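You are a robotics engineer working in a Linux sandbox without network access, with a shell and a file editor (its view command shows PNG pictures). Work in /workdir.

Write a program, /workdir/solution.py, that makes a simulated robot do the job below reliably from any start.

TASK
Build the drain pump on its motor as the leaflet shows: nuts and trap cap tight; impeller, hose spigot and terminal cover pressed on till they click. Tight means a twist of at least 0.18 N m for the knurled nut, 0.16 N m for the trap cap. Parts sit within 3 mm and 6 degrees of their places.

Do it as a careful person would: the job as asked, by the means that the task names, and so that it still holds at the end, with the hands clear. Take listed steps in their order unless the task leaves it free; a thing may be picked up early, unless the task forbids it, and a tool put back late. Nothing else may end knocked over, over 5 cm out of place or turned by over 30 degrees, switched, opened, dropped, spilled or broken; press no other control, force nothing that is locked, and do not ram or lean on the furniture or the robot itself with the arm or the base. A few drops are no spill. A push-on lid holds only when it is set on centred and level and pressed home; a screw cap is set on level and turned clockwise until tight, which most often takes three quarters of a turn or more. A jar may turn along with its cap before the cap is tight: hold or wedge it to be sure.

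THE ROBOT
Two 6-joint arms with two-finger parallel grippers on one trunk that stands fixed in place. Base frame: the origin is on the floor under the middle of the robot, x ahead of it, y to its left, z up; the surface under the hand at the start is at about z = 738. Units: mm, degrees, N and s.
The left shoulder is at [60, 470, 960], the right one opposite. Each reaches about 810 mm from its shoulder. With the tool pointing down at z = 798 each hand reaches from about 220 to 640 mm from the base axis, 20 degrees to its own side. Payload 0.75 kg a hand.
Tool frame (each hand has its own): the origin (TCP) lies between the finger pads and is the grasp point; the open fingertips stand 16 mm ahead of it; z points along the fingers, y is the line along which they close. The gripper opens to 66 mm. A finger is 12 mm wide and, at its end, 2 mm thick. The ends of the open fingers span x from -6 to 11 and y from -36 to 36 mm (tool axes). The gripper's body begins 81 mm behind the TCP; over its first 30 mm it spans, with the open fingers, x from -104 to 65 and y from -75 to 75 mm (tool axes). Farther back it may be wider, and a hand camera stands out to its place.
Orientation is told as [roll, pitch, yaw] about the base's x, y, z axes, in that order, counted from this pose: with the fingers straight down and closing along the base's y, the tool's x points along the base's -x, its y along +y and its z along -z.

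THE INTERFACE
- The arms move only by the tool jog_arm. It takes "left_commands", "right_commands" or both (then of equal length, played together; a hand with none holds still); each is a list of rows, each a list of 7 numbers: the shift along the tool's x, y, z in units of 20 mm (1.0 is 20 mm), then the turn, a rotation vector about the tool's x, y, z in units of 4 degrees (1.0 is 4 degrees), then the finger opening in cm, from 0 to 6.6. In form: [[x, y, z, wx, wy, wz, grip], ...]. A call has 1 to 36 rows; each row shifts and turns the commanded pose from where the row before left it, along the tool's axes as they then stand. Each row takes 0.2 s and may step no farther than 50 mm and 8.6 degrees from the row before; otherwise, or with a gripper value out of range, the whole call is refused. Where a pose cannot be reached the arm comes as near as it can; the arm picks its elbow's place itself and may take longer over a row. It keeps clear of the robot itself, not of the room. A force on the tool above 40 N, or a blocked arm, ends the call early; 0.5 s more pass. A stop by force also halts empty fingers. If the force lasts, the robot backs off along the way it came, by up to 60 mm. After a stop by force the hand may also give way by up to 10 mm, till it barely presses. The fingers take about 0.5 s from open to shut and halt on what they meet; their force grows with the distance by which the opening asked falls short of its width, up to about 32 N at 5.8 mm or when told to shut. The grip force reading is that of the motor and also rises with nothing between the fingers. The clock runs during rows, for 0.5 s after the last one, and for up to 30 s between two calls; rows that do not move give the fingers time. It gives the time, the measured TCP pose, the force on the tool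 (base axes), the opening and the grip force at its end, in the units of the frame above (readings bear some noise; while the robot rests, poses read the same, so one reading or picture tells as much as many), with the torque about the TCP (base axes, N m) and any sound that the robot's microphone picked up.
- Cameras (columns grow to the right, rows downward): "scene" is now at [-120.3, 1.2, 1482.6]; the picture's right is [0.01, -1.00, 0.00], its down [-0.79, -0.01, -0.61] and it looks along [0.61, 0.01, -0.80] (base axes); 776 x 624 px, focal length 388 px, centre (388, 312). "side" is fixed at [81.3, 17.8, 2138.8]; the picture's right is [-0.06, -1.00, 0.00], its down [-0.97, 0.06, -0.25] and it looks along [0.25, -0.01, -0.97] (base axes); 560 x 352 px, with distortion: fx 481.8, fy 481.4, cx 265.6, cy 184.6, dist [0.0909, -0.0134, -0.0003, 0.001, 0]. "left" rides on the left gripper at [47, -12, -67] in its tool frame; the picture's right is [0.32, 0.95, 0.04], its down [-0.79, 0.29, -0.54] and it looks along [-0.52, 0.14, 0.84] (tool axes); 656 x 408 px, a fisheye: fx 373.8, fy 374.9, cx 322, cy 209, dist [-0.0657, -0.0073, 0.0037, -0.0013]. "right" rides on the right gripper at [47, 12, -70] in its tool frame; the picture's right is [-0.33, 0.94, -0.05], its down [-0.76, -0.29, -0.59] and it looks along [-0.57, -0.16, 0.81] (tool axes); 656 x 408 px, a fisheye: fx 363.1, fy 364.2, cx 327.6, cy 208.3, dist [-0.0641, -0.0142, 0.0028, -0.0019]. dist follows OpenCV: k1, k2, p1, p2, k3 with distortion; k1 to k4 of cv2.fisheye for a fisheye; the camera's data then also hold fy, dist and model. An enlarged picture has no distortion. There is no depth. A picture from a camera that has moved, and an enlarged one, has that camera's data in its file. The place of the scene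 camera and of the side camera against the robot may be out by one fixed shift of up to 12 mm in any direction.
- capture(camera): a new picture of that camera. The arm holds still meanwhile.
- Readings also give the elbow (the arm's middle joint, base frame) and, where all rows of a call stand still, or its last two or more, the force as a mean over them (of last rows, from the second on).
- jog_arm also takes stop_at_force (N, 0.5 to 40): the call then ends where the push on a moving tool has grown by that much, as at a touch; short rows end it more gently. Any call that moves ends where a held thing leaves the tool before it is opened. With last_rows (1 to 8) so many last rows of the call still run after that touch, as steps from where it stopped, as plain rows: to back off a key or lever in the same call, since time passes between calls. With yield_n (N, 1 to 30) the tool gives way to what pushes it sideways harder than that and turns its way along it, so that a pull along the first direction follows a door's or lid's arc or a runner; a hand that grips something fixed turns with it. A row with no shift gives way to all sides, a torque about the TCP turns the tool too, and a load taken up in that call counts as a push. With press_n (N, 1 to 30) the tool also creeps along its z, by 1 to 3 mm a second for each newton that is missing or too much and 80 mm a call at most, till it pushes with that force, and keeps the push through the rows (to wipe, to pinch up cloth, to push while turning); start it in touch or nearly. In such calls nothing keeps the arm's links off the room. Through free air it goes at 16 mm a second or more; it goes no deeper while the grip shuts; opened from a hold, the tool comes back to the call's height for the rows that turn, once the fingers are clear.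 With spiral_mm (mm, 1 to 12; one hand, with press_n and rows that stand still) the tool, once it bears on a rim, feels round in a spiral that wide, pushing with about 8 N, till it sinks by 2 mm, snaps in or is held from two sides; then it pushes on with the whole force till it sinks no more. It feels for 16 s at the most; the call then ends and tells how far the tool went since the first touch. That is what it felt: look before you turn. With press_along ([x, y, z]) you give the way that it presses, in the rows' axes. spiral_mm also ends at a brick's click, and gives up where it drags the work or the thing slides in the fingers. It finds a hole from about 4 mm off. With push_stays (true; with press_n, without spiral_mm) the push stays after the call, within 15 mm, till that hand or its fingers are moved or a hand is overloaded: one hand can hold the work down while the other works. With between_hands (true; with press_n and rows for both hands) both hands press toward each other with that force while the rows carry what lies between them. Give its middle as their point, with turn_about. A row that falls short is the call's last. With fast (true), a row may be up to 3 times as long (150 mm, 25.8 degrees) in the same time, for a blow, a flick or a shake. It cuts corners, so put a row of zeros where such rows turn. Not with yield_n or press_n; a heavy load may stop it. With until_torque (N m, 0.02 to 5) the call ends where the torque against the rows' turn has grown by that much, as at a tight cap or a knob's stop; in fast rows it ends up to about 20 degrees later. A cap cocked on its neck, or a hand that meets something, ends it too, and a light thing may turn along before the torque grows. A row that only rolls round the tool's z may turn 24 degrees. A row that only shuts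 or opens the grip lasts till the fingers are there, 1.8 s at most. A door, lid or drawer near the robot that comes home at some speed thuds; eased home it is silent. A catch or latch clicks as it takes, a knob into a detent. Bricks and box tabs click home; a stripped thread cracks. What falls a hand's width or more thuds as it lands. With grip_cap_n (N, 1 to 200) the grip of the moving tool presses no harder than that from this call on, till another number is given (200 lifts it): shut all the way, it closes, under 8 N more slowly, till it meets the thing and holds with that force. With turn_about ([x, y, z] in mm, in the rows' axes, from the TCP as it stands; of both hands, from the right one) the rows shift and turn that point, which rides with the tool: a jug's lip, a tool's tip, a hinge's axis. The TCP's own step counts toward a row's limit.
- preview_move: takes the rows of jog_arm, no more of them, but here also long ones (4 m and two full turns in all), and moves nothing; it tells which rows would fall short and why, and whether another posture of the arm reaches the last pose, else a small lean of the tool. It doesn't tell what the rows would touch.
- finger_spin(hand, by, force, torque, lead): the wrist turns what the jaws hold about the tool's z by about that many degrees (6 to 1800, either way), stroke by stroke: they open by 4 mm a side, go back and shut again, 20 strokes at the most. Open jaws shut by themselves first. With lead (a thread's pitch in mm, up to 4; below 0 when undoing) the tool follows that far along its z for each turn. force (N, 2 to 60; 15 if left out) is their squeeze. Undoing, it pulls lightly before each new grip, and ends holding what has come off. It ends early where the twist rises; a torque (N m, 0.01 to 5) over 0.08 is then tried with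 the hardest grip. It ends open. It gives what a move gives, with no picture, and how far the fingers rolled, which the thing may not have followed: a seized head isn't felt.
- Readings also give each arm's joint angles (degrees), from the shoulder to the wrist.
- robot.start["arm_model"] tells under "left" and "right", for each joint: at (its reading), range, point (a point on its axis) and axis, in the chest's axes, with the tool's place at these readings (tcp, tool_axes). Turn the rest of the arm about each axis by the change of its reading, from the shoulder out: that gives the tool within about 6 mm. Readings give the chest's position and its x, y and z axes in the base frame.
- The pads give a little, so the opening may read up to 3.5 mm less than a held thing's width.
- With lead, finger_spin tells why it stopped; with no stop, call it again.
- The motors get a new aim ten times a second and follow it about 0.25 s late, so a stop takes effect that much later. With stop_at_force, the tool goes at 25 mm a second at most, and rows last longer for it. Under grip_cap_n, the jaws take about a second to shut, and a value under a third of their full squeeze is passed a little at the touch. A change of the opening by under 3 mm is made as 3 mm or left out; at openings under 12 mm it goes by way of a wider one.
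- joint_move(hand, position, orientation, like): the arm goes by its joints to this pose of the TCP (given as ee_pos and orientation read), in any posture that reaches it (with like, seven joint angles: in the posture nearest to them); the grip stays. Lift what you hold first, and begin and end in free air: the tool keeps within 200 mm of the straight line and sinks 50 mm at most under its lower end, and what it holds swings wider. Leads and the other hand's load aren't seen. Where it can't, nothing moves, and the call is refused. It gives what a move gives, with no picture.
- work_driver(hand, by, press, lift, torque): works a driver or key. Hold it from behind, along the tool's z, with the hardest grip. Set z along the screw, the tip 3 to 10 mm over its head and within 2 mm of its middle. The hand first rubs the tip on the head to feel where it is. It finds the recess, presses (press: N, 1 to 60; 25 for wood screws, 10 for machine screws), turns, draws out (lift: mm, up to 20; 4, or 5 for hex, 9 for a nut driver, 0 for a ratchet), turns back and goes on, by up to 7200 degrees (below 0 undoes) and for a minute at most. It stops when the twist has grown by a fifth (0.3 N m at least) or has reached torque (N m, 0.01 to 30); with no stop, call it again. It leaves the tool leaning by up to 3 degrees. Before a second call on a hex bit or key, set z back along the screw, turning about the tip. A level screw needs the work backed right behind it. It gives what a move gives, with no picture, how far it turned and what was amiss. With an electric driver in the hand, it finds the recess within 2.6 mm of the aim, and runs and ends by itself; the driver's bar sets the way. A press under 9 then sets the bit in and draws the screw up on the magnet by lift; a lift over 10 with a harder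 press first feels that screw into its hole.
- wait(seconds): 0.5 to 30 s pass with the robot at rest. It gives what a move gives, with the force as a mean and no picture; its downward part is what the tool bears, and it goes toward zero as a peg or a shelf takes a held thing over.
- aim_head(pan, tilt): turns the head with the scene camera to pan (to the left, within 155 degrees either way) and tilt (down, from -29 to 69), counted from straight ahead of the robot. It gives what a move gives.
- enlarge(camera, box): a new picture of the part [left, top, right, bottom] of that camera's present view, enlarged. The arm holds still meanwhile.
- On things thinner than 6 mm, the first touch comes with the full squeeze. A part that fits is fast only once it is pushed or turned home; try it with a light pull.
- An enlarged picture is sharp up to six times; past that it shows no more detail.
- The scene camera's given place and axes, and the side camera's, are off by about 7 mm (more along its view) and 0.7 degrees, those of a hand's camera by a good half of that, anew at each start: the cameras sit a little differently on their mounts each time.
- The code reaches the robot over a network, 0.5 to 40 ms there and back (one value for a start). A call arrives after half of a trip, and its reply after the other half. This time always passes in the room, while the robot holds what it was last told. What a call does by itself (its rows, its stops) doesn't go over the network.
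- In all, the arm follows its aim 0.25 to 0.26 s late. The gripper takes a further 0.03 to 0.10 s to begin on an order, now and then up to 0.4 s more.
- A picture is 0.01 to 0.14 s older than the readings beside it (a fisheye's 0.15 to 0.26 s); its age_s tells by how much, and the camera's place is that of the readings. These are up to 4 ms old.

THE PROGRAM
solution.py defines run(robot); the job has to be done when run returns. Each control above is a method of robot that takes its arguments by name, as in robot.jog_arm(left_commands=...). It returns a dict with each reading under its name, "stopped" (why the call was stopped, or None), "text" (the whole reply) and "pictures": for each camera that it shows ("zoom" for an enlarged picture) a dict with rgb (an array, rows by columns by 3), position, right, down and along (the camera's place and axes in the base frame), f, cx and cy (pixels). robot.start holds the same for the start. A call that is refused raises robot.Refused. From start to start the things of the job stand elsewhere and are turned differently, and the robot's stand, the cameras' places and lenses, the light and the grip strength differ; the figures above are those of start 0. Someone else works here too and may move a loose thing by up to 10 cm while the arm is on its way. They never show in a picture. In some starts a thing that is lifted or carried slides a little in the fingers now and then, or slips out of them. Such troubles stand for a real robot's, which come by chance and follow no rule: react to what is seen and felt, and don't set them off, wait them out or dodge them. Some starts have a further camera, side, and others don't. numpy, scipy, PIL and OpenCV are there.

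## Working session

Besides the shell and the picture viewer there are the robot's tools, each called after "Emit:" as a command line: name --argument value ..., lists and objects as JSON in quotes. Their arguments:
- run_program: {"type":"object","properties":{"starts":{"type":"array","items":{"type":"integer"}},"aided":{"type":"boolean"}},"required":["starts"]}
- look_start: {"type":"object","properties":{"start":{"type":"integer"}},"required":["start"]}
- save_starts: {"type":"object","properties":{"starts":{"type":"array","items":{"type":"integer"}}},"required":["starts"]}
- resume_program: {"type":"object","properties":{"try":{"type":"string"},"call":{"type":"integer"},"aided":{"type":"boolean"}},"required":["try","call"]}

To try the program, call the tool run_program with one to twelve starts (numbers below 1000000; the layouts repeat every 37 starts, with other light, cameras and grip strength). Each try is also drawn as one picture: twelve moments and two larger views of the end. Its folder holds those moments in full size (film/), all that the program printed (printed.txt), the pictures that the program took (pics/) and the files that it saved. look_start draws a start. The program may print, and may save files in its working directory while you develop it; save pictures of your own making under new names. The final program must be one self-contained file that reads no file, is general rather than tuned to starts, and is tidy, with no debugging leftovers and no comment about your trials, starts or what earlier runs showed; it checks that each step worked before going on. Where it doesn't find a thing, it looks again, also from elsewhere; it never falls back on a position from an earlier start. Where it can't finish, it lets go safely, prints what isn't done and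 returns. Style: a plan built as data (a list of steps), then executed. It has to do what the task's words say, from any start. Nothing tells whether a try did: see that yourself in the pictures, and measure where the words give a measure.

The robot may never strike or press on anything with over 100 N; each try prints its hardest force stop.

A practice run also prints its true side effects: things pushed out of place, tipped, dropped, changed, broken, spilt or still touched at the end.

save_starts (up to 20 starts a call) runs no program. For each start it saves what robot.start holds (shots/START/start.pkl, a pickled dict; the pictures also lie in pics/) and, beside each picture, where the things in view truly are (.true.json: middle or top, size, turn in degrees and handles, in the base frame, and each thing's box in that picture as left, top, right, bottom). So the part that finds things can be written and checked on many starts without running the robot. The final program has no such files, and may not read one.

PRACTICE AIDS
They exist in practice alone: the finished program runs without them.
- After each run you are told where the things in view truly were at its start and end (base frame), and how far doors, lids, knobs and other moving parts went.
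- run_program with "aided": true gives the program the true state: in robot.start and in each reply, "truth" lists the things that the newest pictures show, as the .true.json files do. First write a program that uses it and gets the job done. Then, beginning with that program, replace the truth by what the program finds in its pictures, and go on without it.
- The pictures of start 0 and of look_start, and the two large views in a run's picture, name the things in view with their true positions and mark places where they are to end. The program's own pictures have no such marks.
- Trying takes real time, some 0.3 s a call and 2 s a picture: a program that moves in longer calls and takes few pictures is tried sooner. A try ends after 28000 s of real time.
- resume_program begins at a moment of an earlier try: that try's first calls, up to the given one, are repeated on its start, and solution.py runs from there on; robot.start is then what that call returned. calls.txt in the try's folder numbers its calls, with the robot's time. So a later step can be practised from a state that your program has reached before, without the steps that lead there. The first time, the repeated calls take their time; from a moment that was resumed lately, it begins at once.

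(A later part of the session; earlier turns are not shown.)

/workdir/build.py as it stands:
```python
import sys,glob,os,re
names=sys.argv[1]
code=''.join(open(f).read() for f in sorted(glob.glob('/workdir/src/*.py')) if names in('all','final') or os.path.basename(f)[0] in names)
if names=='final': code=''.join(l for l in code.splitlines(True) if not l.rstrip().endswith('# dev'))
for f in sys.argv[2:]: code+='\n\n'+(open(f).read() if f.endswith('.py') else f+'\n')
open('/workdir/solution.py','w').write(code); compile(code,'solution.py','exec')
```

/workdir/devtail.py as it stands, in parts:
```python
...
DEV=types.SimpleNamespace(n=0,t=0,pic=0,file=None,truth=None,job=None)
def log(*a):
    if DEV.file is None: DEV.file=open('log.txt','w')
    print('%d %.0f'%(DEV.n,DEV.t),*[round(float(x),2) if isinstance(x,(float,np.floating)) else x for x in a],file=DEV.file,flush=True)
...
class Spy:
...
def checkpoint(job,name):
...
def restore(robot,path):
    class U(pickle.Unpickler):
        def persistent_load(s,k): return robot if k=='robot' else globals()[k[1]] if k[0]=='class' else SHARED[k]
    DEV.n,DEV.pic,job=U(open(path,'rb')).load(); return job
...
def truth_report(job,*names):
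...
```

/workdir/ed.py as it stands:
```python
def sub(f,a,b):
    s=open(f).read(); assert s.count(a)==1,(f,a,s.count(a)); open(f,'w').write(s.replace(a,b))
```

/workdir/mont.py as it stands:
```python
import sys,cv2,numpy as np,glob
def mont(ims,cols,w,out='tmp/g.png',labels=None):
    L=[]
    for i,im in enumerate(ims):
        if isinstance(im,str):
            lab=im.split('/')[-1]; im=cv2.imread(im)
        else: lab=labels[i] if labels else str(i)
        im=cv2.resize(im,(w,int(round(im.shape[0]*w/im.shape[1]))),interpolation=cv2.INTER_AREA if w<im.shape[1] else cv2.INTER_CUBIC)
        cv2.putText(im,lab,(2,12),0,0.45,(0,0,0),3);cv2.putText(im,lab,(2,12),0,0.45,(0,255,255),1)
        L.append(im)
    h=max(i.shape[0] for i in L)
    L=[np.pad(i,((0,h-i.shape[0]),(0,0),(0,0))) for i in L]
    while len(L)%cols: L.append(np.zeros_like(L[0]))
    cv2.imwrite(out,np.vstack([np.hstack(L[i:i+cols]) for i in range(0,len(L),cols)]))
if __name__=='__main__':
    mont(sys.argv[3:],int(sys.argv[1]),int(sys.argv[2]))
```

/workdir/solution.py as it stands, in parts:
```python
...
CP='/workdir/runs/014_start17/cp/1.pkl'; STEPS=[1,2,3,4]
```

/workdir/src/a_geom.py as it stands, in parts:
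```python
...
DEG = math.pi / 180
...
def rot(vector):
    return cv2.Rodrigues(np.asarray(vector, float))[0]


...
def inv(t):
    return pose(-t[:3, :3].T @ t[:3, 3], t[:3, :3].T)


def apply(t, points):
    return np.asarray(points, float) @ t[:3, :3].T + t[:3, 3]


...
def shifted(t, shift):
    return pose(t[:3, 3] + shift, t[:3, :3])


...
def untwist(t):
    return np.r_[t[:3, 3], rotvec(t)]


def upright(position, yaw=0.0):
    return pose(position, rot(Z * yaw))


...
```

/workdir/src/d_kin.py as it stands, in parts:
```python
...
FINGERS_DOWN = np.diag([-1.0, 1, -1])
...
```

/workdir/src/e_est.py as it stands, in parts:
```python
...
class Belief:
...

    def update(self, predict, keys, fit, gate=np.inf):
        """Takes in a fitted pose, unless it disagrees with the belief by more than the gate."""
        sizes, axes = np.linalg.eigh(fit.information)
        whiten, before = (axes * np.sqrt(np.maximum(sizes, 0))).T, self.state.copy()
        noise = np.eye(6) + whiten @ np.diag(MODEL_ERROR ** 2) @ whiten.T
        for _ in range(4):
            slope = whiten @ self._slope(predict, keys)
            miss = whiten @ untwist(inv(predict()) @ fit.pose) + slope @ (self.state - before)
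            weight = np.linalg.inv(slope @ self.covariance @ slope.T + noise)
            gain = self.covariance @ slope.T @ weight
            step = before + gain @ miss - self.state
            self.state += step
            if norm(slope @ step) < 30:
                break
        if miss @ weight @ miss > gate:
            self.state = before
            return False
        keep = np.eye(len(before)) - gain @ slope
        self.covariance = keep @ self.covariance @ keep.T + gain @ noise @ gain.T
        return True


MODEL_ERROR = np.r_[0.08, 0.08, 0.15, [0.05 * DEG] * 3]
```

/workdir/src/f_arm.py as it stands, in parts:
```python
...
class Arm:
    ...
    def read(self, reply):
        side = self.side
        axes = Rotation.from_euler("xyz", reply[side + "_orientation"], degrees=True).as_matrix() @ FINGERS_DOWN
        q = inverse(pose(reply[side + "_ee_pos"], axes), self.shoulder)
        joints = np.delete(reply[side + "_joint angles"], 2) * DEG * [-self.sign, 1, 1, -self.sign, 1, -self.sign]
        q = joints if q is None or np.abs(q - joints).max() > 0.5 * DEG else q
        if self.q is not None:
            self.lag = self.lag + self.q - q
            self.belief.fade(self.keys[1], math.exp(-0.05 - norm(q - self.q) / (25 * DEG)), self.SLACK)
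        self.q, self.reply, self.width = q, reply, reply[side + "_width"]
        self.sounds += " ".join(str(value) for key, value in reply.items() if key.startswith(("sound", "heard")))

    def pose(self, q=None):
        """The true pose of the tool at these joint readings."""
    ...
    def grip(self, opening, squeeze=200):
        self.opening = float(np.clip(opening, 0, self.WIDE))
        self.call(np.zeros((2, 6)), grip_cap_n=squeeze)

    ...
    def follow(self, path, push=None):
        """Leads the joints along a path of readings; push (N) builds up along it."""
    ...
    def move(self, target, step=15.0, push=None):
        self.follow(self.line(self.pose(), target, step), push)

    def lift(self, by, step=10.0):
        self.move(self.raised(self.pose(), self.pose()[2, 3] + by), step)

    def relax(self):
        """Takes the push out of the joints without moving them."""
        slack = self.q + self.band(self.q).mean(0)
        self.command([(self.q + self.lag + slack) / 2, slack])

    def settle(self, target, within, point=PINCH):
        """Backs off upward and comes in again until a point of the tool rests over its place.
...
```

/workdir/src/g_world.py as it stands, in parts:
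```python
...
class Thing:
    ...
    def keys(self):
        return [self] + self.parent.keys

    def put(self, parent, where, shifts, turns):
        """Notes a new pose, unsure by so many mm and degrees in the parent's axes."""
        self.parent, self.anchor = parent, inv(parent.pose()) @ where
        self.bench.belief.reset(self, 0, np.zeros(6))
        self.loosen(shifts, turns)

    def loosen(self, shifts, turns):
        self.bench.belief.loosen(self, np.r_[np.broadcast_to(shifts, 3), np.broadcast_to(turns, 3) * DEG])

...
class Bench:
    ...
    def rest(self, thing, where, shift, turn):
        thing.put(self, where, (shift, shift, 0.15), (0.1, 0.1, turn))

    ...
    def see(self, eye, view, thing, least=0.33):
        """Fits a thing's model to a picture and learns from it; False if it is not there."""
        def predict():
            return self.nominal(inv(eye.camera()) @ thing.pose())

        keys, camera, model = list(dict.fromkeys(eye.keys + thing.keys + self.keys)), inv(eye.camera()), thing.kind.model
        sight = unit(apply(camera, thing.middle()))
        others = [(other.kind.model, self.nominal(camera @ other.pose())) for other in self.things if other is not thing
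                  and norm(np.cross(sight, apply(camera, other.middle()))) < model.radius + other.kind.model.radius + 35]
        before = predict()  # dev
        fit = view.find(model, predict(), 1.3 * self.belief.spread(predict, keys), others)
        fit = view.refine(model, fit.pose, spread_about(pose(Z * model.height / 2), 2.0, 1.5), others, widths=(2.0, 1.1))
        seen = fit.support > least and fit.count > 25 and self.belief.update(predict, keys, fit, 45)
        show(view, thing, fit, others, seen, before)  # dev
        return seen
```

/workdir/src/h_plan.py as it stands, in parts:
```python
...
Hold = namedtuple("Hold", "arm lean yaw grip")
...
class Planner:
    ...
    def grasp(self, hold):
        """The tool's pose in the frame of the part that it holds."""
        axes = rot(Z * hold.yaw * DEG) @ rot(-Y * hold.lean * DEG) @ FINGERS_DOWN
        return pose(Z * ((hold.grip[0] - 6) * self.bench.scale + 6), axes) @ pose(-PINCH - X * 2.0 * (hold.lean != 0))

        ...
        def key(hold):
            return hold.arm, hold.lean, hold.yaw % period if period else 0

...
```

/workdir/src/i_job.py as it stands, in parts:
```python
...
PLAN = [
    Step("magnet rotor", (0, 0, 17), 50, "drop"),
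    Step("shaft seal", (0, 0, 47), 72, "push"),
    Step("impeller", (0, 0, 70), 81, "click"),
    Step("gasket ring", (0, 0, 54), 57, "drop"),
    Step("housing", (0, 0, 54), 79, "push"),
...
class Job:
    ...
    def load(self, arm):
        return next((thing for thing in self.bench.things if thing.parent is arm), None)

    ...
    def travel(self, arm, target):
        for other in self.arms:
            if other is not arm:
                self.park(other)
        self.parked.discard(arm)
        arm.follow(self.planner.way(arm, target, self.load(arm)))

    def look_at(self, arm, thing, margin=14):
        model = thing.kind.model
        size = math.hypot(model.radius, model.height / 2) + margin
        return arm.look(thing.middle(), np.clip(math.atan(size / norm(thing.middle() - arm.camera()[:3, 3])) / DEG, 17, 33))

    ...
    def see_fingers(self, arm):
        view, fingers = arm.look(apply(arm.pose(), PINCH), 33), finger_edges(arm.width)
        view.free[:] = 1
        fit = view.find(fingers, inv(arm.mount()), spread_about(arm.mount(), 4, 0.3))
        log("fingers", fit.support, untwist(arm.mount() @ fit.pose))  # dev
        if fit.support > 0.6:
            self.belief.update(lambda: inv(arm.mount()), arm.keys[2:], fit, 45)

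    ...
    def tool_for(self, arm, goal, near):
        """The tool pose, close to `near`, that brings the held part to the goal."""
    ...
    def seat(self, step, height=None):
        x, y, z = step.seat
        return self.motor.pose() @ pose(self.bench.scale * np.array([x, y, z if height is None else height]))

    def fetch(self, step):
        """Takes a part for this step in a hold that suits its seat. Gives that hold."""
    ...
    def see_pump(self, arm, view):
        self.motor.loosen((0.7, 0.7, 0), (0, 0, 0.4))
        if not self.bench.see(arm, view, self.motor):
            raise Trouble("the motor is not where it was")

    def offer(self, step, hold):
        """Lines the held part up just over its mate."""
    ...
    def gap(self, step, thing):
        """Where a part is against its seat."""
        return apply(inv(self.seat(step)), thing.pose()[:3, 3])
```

View /workdir/tmp/g.png

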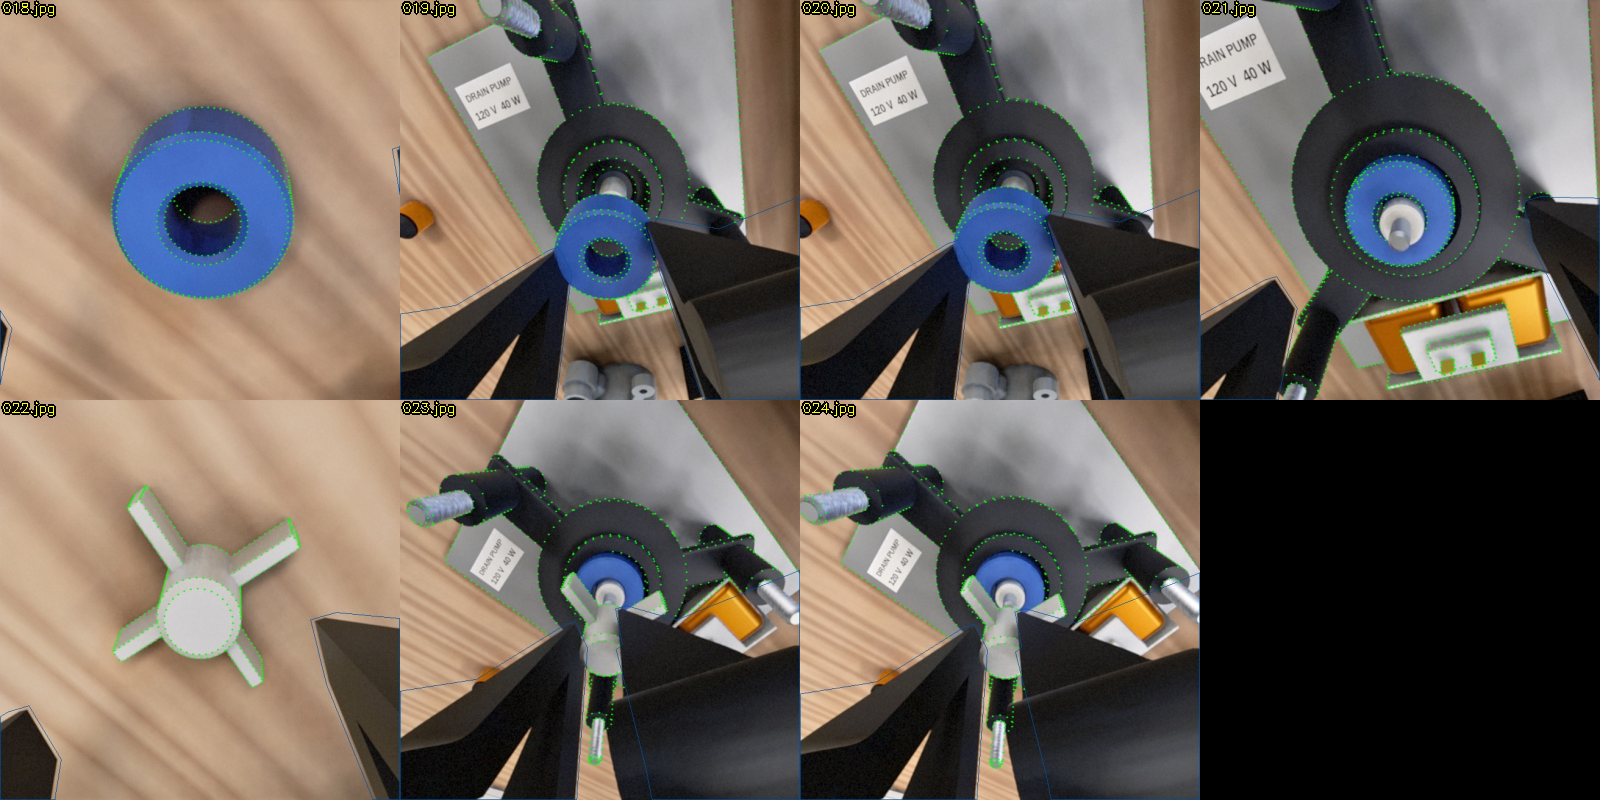

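```bash
cd /workdir && python - <<'E'
from ed import sub
sub('src/f_arm.py','''self.sounds += " ".join(str(value) for key, value in reply.items() if key.startswith(("sound", "heard")))''','''self.sounds += reply.get("heard") or ""''')
sub('src/i_job.py','(0, 0, 47), 72, "push"','(0, 0, 50.3), 72, "push"')
sub('src/i_job.py','(0, 0, 70), 81, "click"','(0, 0, 71.5), 81, "click"')
sub('src/e_est.py','def update(self, predict, keys, fit, gate=np.inf):','def update(self, predict, keys, fit, depth_error=0.0, gate=45):')
sub('src/e_est.py','''        noise = np.eye(6) + whiten @ np.diag(MODEL_ERROR ** 2) @ whiten.T
''','''        sight = np.r_[depth_error * inv(fit.pose)[:3, 3], 0, 0, 0]
        noise = np.eye(6) + whiten @ (np.diag(MODEL_ERROR ** 2) + np.outer(sight, sight)) @ whiten.T
''')
sub('src/g_world.py','self.belief.update(predict, keys, fit, 45)','self.belief.update(predict, keys, fit, 0.16 / model.radius)')
sub('src/i_job.py','arm.keys[2:], fit, 45)','arm.keys[2:], fit)')
E
cat > exp3.py <<'E'
def rest_of(job,i,arm):
    step=PLAN[i]; th=job.load(arm)
    log('gap',job.gap(step,th)); arm.sounds=''
    arm.move(job.tool_for(arm,job.seat(step),arm.pose()),2.0); log('gap',job.gap(step,th))
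    for F in (3,)+((6,9,12,15,18,21) if step.finish=='click' else ()):
        if arm.sounds: break
        arm.follow([arm.q]*2,-Z*F); log('F',F,job.gap(step,th),arm.reply[arm.side+'_wrist_force'])
    if step.finish=='screw':
        checkpoint(job,'s%d'%i)
        for k in range(4):
            r=job.robot.finger_spin(hand=arm.side,by=720,force=25,torque=0.3,lead=2); arm.read(r); log(job.gap(step,th),arm.q/DEG,r['text'])
            truth_report(job,step.part)
        return
    arm.relax(); log('relaxed',job.gap(step,th))
    arm.grip(arm.width+10); th.put(job.motor,th.pose(),(.5,.5,3),(2,2,1)); arm.lift(35); arm.grip(66)
    v=job.look_at(arm,th,45); job.see_pump(arm,v); job.bench.see(arm,v,th); log('gap',job.gap(step,th))
    truth_report(job,step.part)
    checkpoint(job,i+1)
def trial(job,i):
    step=PLAN[i]
    hold=job.fetch(step); arm=hold.arm
    job.offer(step,hold); checkpoint(job,'o%d'%i)
    rest_of(job,i,arm)
def run(robot):
    robot=Spy(robot); job=restore(robot,CP)
    for i in STEPS:
        held=[a for a in job.arms if job.load(a)]
        rest_of(job,i,held[0]) if held else trial(job,i)
E
python build.py all devtail.py exp3.py "CP='/workdir/runs/015_start17/cp/o2.pkl'; STEPS=[2,3,4,5]"; tail -3 runs/015_start17/calls.txt
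```

```text
150 237.1 s jog_arm
151 238.0 s jog_arm
152 238.8 s jog_arm
```

Emit:
resume_program --try "015_start17" --call 146 --aided true

```text
start 17: the program crashed; ended at 269 s after 24 calls; force stops 0; side effects: none; picture: runs/016_start17/film.png
truly, at the start (base frame, mm): pump motor middle [297.0, 35.0, 808.0], turned 173.0 degrees; magnet rotor middle [524.0, 354.0, 782.0], turned 84.0 degrees; shaft seal middle [433.0, -96.0, 757.0]; gasket ring middle [337.0, 461.0, 753.0]; pump housing middle [409.0, 236.0, 788.0], turned -98.0 degrees; check valve middle [440.0, -11.0, 763.0], turned -73.0 degrees; coin strainer middle [252.0, -145.0, 770.0], turned 173.0 degrees; impeller middle [424.0, -330.0, 761.0], turned -103.0 degrees; knurled nut middle [307.0, 361.0, 758.0], turned -4.0 degrees; knurled nut middle [246.0, 462.0, 758.0], turned 44.0 degrees; knurled nut middle [231.0, -268.0, 758.0], turned 77.0 degrees; hose spigot middle [439.0, -212.0, 766.0], turned -125.0 degrees; trap cap middle [537.0, -256.0, 764.0], turned 62.0 degrees; terminal cover middle [559.0, -148.0, 760.0], turned -122.0 degrees; rotor block middle [285.0, 219.0, 780.0], turned 94.0 degrees
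truly, at the end (base frame, mm): pump motor middle [297.0, 35.0, 808.0], turned 173.0 degrees; magnet rotor middle [295.0, 22.0, 798.0], turned 128.0 degrees; shaft seal middle [294.0, 23.0, 808.0]; gasket ring middle [336.0, 462.0, 753.0]; pump housing middle [409.0, 236.0, 788.0], turned -98.0 degrees; check valve middle [440.0, -11.0, 763.0], turned -73.0 degrees; coin strainer middle [252.0, -145.0, 770.0], turned 173.0 degrees; impeller middle [295.0, 22.0, 832.0], turned -112.0 degrees; knurled nut middle [307.0, 361.0, 758.0], turned -4.0 degrees; knurled nut middle [246.0, 462.0, 758.0], turned 44.0 degrees; knurled nut middle [231.0, -268.0, 758.0], turned 77.0 degrees; hose spigot middle [439.0, -212.0, 766.0], turned -125.0 degrees; trap cap middle [537.0, -256.0, 764.0], turned 62.0 degrees; terminal cover middle [559.0, -148.0, 760.0], turned -122.0 degrees; rotor block middle [285.0, 219.0, 780.0], turned 94.0 degrees; leaflet middle [716.0, 52.0, 892.0], turned -87.0 degrees
Traceback (most recent call last):
  File "solution.py", line 1164, in run
    rest_of(job,i,held[0]) if held else trial(job,i)
                                        ~~~~~^^^^^^^
  File "solution.py", line 1158, in trial
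    job.offer(step,hold); checkpoint(job,'o%d'%i)
    ~~~~~~~~~^^^^^^^^^^^
  File "solution.py", line 1065, in offer
    self.check_load(arm, view)
    ~~~~~~~~~~~~~~~^^^^^^^^^^^
  File "solution.py", line 984, in check_load
    raise Trouble(f"the {thing.kind.name} is not in the hand as it was")
<run_path>.Trouble: the gasket ring is not in the hand as it was
```

```bash
cd /workdir && cat runs/016_start17/log.txt | cut -c1-420 | grep -v "^left\|^right\|^chest\|^head"; ls runs/016_start17/v
```

```text
146 0 gap [ 0.07  0.37 14.57]
147 234 gap [ 0.61 -0.67  1.01]
148 235 F 3 [ 0.39 -0.75  0.5 ] [5.7, 10.4, 14.4]
149 236    ! jog_arm {'heard': 'snap'}
149 236 F 6 [ 0.2   0.34 -0.33] [6.7, 13.6, 18.8]
150 237 relaxed [ 1.03  0.65 -0.13]
155 242   see 25 motor ok 0.67 1229 [ 0.   0.1  0.  -0.  -0.   0.1]
155 242   see 25 impeller ok 0.72 321 [-0.1  0.3  0.2 -1.1 -0.9  0. ]
155 242 gap [0.61 0.41 0.31]
156 242   TRUTH impeller [ 0.4  0.3 80.8] foot [70.1 92.5] tilt 0 yaw -112.0 motor [297.0, 35.0, 808.0] 173.0
156 242 CHECKPOINT 3 call 156
156 242 pick gasket ring left (0, 30, (8, 57.5))
161 252   see 26 gasket ring ok 0.7 1300 [-0.3 -0.5  0.6  0.8 -0.9 -0.1]
164 257   settle 3 [ 0.79 -0.28 -0.77]
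165 259   at [-0.28 -0.41 -0.95]
166 260   width 56.8 59.01 0.1
170 269   see 27 gasket ring NO 0.06 768 [-3.9 -1.2  2.   5.9 -6.6  0.1]
025.jpg
026.jpg
027.jpg
```

```bash
cd /workdir && python mont.py 3 430 runs/016_start17/v/*.jpg
```

```text
(no output)
```

View /workdir/tmp/g.png

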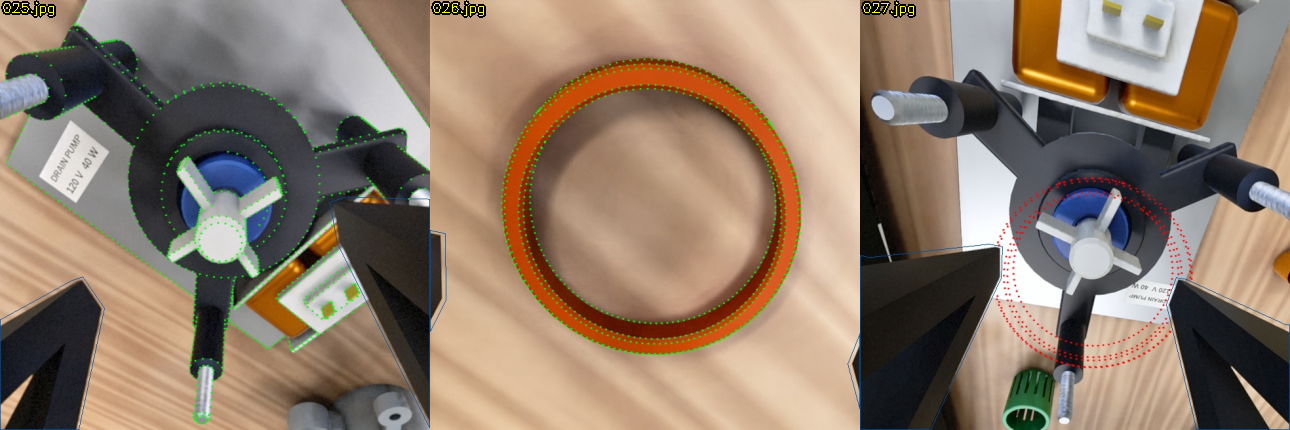

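```bash
cd /workdir && cat > exp4.py <<'E'
def run(robot):
    robot=Spy(robot); job=restore(robot,'/workdir/runs/016_start17/cp/3.pkl')
    step=PLAN[3]; arm=job.arms[0]; th=[t for t in job.bench.things if t.kind.name==step.part][0]
    hold=Hold(arm,0,30,th.kind.pinch); g=job.planner.grasp(hold); w=59.0
    job.travel(arm,shifted(th.pose()@g,30*Z))
    for sq in (4,5,7):
        arm.grip(66); th.loosen((2,2,0),0); job.bench.see(arm,job.look_at(arm,th),th)
        T=th.pose()@g
        arm.settle(shifted(T,14*Z),1.0); arm.move(T,5); log('at',untwist(inv(T)@arm.pose())[:3])
        arm.grip(w-sq,8); log(sq,arm.width,arm.reply['left_finger_force'])
        job.bench.see(arm,job.look_at(arm,th),th,2)
        W=th.pose(); th.put(arm,W,1,2)
        arm.lift(20); job.bench.see(arm,job.look_at(arm,th),th,2); log([t for t in DEV.truth if 'gasket' in t['name']],arm.pose()[:3,3])
        arm.move(T,5); arm.grip(66); job.bench.rest(th,W,2,2); arm.lift(28)
E
python build.py all devtail.py exp4.py
```

```text
(no output)
```

Emit:
resume_program --try "016_start17" --call 156 --aided true

```text
start 17: the program ran to its end; ended at 292 s after 45 calls; force stops 0; side effects: the hand isn't clear of dp gasket; picture: runs/017_start17/film.png
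truly, at the start (base frame, mm): pump motor middle [297.0, 35.0, 808.0], turned 173.0 degrees; magnet rotor middle [524.0, 354.0, 782.0], turned 84.0 degrees; shaft seal middle [433.0, -96.0, 757.0]; gasket ring middle [337.0, 461.0, 753.0]; pump housing middle [409.0, 236.0, 788.0], turned -98.0 degrees; check valve middle [440.0, -11.0, 763.0], turned -73.0 degrees; coin strainer middle [252.0, -145.0, 770.0], turned 173.0 degrees; impeller middle [424.0, -330.0, 761.0], turned -103.0 degrees; knurled nut middle [307.0, 361.0, 758.0], turned -4.0 degrees; knurled nut middle [246.0, 462.0, 758.0], turned 44.0 degrees; knurled nut middle [231.0, -268.0, 758.0], turned 77.0 degrees; hose spigot middle [439.0, -212.0, 766.0], turned -125.0 degrees; trap cap middle [537.0, -256.0, 764.0], turned 62.0 degrees; terminal cover middle [559.0, -148.0, 760.0], turned -122.0 degrees; rotor block middle [285.0, 219.0, 780.0], turned 94.0 degrees
truly, at the end (base frame, mm): pump motor middle [297.0, 35.0, 808.0], turned 173.0 degrees; shaft seal middle [294.0, 23.0, 808.0]; gasket ring middle [327.0, 493.0, 766.0]; pump housing middle [409.0, 236.0, 788.0], turned -98.0 degrees; check valve middle [440.0, -11.0, 763.0], turned -73.0 degrees; coin strainer middle [252.0, -145.0, 770.0], turned 173.0 degrees; impeller middle [295.0, 22.0, 832.0], turned -112.0 degrees; knurled nut middle [307.0, 361.0, 758.0], turned -4.0 degrees; knurled nut middle [246.0, 462.0, 758.0], turned 44.0 degrees; knurled nut middle [231.0, -268.0, 758.0], turned 77.0 degrees; hose spigot middle [439.0, -212.0, 766.0], turned -125.0 degrees; trap cap middle [537.0, -256.0, 764.0], turned 62.0 degrees; terminal cover middle [559.0, -148.0, 760.0], turned -122.0 degrees; rotor block middle [285.0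, 219.0, 780.0], turned 94.0 degrees; grease can middle [734.0, 470.0, 825.0], turned -72.0 degrees
```

```bash
cd /workdir && cat runs/017_start17/log.txt | cut -c1-420; python mont.py 3 380 runs/017_start17/v/0{27,30,33,28,31,34}.jpg
```

```text
161 252   see 26 gasket ring ok 0.69 1304 [-0.1 -0.2  0.5  0.8 -0.8 -0.1]
163 256   settle 2 [ 0.14  0.62 -0.21]
164 257 at [ 0.3  -0.04  0.74]
165 258 4 53.9 0.1
167 259   see 27 gasket ring NO 0.42 1127 [-0.  -2.9  2.2 -0.8 -1.6 -0.1]
170 262   see 28 gasket ring NO 0.21 1133 [-1.1 -0.5 -4.6  1.2  0.8  0. ]
170 262 [{'name': 'gasket ring', 'centre': [336.0, 461.0, 758.0], 'corners': [[365.0, 463.0, 758.0], [342.0, 490.0, 757.0], [308.0, 466.0, 757.0], [330.0, 432.0, 759.0]], 'top_z': 767.0}] [333.01 460.86 783.31]
176 267   see 29 gasket ring NO 0.07 1218 [-2.2 15.7 -1.6  0.3 -1.   0.1]
177 269   settle 1 [-0.36  0.55 -0.51]
178 270 at [-0.29  0.2  -0.45]
179 272 5 53.9 0.0
181 272   see 30 gasket ring NO 0.15 1022 [ 1.  10.4  1.1  1.  -0.5  0.1]
184 275   see 31 gasket ring NO 0.12 1086 [ 1.2  2.6 -1.8 -4.8 -1.4  0.1]
184 275 [{'name': 'gasket ring', 'centre': [339.0, 470.0, 762.0], 'corners': [[365.0, 465.0, 757.0], [359.0, 496.0, 760.0], [307.0, 463.0, 765.0], [330.0, 443.0, 759.0]], 'top_z': 775.0}] [332.26 460.91 785.02]
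190 280   see 32 gasket ring NO 0.34 1266 [ 3.   9.6 -1.4  4.5 -2.6 -0. ]
191 282   settle 1 [-0.27  0.03  0.  ]
192 283 at [-0.03 -0.49  0.13]
193 285 7 51.0 0.1
195 286   see 33 gasket ring NO 0.13 1016 [ 3.9  6.1  1.2 -0.5 -0.2  0. ]
198 288   see 34 gasket ring NO 0.12 1074 [ 0.8 -0.8 -4.6  3.8  4.3 -0. ]
198 288 [{'name': 'gasket ring', 'centre': [341.0, 467.0, 753.0], 'corners': [[369.0, 461.0, 756.0], [349.0, 495.0, 756.0], [313.0, 473.0, 756.0], [333.0, 440.0, 750.0]], 'top_z': 756.0}] [332.05 461.46 783.84]
```

```bash
cd /workdir && python mont.py 4 380 runs/017_start17/v/0{27,28,29,30,31,32,33,34}.jpg
```

```text
(no output)
```

View /workdir/tmp/g.png

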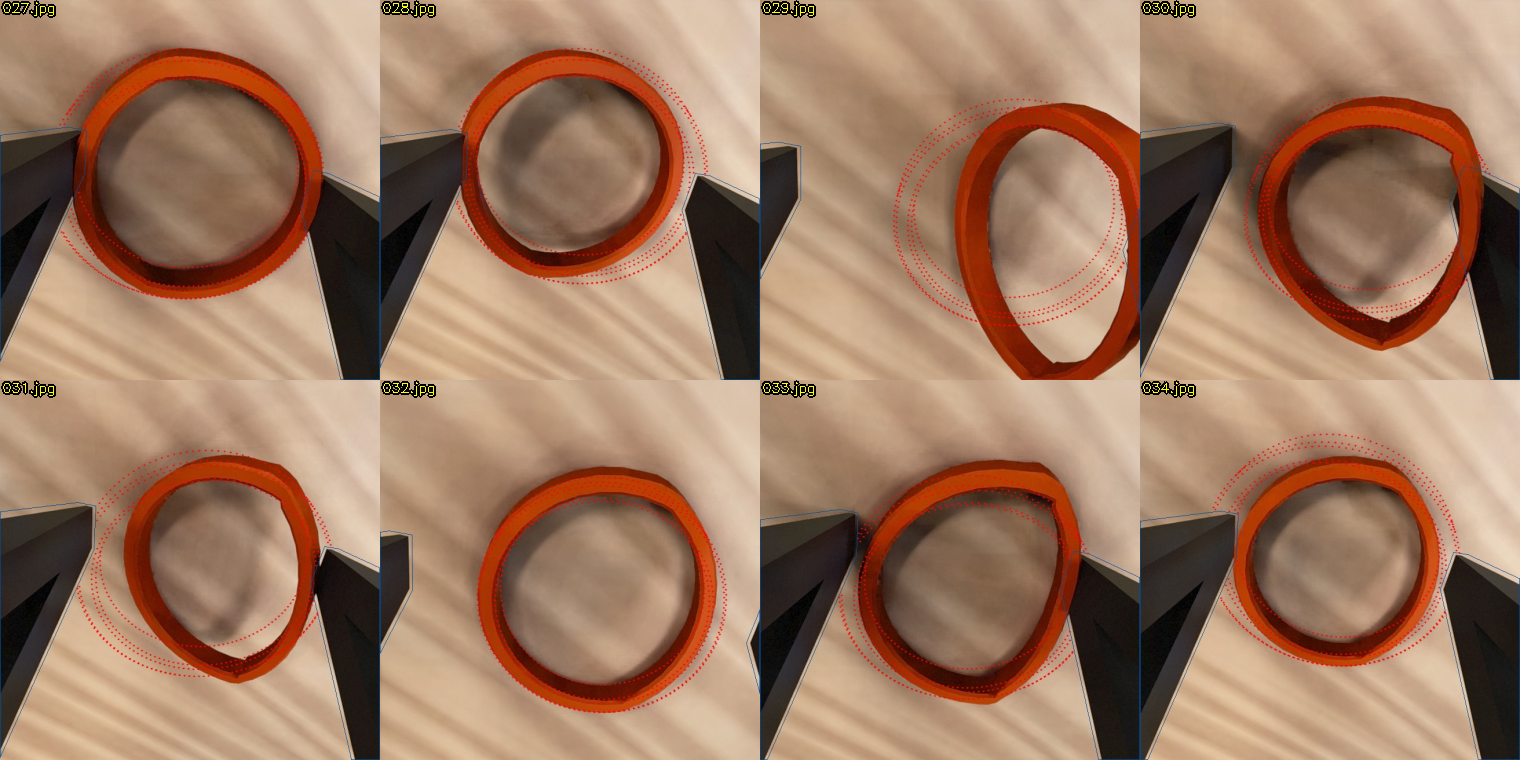

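```bash
cd /workdir && cat > exp4.py <<'E'
def run(robot):
    robot=Spy(robot); job=restore(robot,'/workdir/runs/016_start17/cp/3.pkl')
    step=PLAN[3]; arm=job.arms[0]; th=[t for t in job.bench.things if t.kind.name==step.part][0]
    def tr():
        for t in DEV.truth:
            if 'gasket' in t['name']: log('truth',t['centre'],apply(inv(arm.pose()),t['corners']).round(0).tolist())
    first=True
    for lean,cap in ((0,4),(10,8),(15,25)):
        g=upright((0,0,0),30*DEG)@pose((0,26.8*1.027,5),rot(-X*lean*DEG)@FINGERS_DOWN)@pose((-3.5,0,-13))
        if first: job.travel(arm,shifted(th.pose()@g,30*Z)); first=False
        arm.grip(16); th.loosen((2,2,0),0); job.bench.see(arm,job.look_at(arm,th),th)
        T=th.pose()@g
        arm.settle(shifted(T,14*Z),1.0); arm.move(T,5); log('at',untwist(inv(T)@arm.pose())[:3])
        arm.grip(0,cap); log(lean,arm.width,arm.reply['left_finger_force'])
        job.bench.see(arm,job.look_at(arm,th),th,2); tr()
        W=th.pose(); th.put(arm,W,1,4)
        arm.lift(30); job.bench.see(arm,job.look_at(arm,th),th,2); tr()
        robot.wait(seconds=5); job.bench.see(arm,job.look_at(arm,th),th,2); tr()
        arm.move(T,5); arm.grip(16); job.bench.rest(th,W,2,2); arm.lift(28)
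E
python build.py all devtail.py exp4.py
```

```text
(no output)
```

Emit:
resume_program --try "016_start17" --call 156 --aided true

```text
start 17: the program ran to its end; ended at 320 s after 57 calls; force stops 0; side effects: none; picture: runs/018_start17/film.png
truly, at the start (base frame, mm): pump motor middle [297.0, 35.0, 808.0], turned 173.0 degrees; magnet rotor middle [524.0, 354.0, 782.0], turned 84.0 degrees; shaft seal middle [433.0, -96.0, 757.0]; gasket ring middle [337.0, 461.0, 753.0]; pump housing middle [409.0, 236.0, 788.0], turned -98.0 degrees; check valve middle [440.0, -11.0, 763.0], turned -73.0 degrees; coin strainer middle [252.0, -145.0, 770.0], turned 173.0 degrees; impeller middle [424.0, -330.0, 761.0], turned -103.0 degrees; knurled nut middle [307.0, 361.0, 758.0], turned -4.0 degrees; knurled nut middle [246.0, 462.0, 758.0], turned 44.0 degrees; knurled nut middle [231.0, -268.0, 758.0], turned 77.0 degrees; hose spigot middle [439.0, -212.0, 766.0], turned -125.0 degrees; trap cap middle [537.0, -256.0, 764.0], turned 62.0 degrees; terminal cover middle [559.0, -148.0, 760.0], turned -122.0 degrees; rotor block middle [285.0, 219.0, 780.0], turned 94.0 degrees
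truly, at the end (base frame, mm): pump motor middle [297.0, 35.0, 808.0], turned 173.0 degrees; shaft seal middle [294.0, 23.0, 808.0]; gasket ring middle [337.0, 457.0, 753.0]; pump housing middle [409.0, 236.0, 788.0], turned -98.0 degrees; check valve middle [440.0, -11.0, 763.0], turned -73.0 degrees; coin strainer middle [252.0, -145.0, 770.0], turned 173.0 degrees; impeller middle [295.0, 22.0, 832.0], turned -112.0 degrees; knurled nut middle [307.0, 361.0, 758.0], turned -4.0 degrees; knurled nut middle [246.0, 462.0, 758.0], turned 44.0 degrees; knurled nut middle [231.0, -268.0, 758.0], turned 77.0 degrees; hose spigot middle [439.0, -212.0, 766.0], turned -125.0 degrees; trap cap middle [537.0, -256.0, 764.0], turned 62.0 degrees; terminal cover middle [559.0, -148.0, 760.0], turned -122.0 degrees; rotor block middle [285.0, 219.0, 780.0], turned 94.0 degrees; grease can middle [734.0, 470.0, 825.0], turned -72.0 degrees
```

```bash
cd /workdir && cat runs/018_start17/log.txt | cut -c1-220; python mont.py 4 330 runs/018_start17/v/*.jpg
```

```text
161 253   see 26 gasket ring ok 0.66 850 [-0.2 -0.3  0.6  0.5 -0.3 -0.1]
164 258   settle 3 [ 0.71  0.66 -0.34]
165 259 at [-0.14  1.7  -0.53]
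166 260 0 0.0 24.1
168 261   see 27 gasket ring NO 0.49 485 [-2.6  1.6 -3.3  1.6 -0.3 -0.2]
168 261 truth [334.0, 463.0, 753.0] [[-18.0, -45.0, 17.0], [-16.0, -4.0, 17.0], [25.0, -6.0, 11.0], [23.0, -47.0, 11.0]]
171 264   see 28 gasket ring NO 0.59 495 [-3.1  1.7 -8.6  6.6  6.7 -0. ]
171 264 truth [330.0, 463.0, 775.0] [[-17.0, -45.0, 21.0], [-16.0, -4.0, 18.0], [25.0, -7.0, 18.0], [24.0, -47.0, 18.0]]
174 270   see 29 gasket ring NO 0.62 494 [-3.2  1.7 -8.7  5.7  8.1  0. ]
174 270 truth [330.0, 463.0, 775.0] [[-17.0, -45.0, 22.0], [-16.0, -4.0, 18.0], [25.0, -7.0, 18.0], [24.0, -48.0, 18.0]]
180 276   see 30 gasket ring NO 0.32 779 [-1.3  2.4 -3.6  0.6  0.1 -0.1]
182 280   settle 2 [0.19 0.03 0.36]
183 281 at [ 1.17  0.58 -0.23]
184 283 10 0.0 19.1
186 284   see 31 gasket ring NO 0.31 498 [-1.1  1.5  1.8  0.4  0.6  0.1]
186 284 truth [336.0, 462.0, 756.0] [[-11.0, -53.0, 21.0], [-23.0, -14.0, 13.0], [9.0, 1.0, 11.0], [27.0, -40.0, 19.0]]
189 286   see 32 gasket ring NO 0.61 488 [-0.3 -0.1  4.4 -8.1 -4.4  0.1]
189 286 truth [334.0, 462.0, 784.0] [[-12.0, -53.0, 21.0], [-23.0, -14.0, 13.0], [9.0, 0.0, 11.0], [27.0, -40.0, 19.0]]
192 293   see 33 gasket ring NO 0.61 487 [-0.3 -0.   4.1 -7.5 -4.6  0. ]
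192 293 truth [334.0, 462.0, 784.0] [[-12.0, -53.0, 21.0], [-23.0, -14.0, 12.0], [9.0, 0.0, 11.0], [26.0, -41.0, 19.0]]
198 299   see 34 gasket ring NO 0.42 881 [-0.1  4.8 -0.8  1.5  2.  -0.2]
200 303   settle 2 [-0.4  -0.03 -0.62]
201 304 at [-0.39  1.46 -1.41]
202 305 15 0.0 26.5
204 306   see 35 gasket ring NO 0.42 529 [-2.   2.8 -0.2 -3.1 -0.5  0.4]
204 306 truth [335.0, 467.0, 756.0] [[-25.0, -36.0, 20.0], [-23.0, -7.0, 11.0], [27.0, -10.0, 12.0], [27.0, -40.0, 22.0]]
207 309   see 36 gasket ring NO 0.42 518 [-0.   1.6 -3.8 -3.1 -2.4 -0.1]
207 309 truth [332.0, 467.0, 785.0] [[-24.0, -35.0, 20.0], [-23.0, -7.0, 11.0], [27.0, -10.0, 12.0], [27.0, -40.0, 22.0]]
210 316   see 37 gasket ring NO 0.41 521 [-0.1  1.6 -3.7 -3.3 -2.2 -0.1]
210 316 truth [332.0, 467.0, 785.0] [[-25.0, -36.0, 20.0], [-23.0, -7.0, 11.0], [27.0, -10.0, 12.0], [27.0, -40.0, 22.0]]
```

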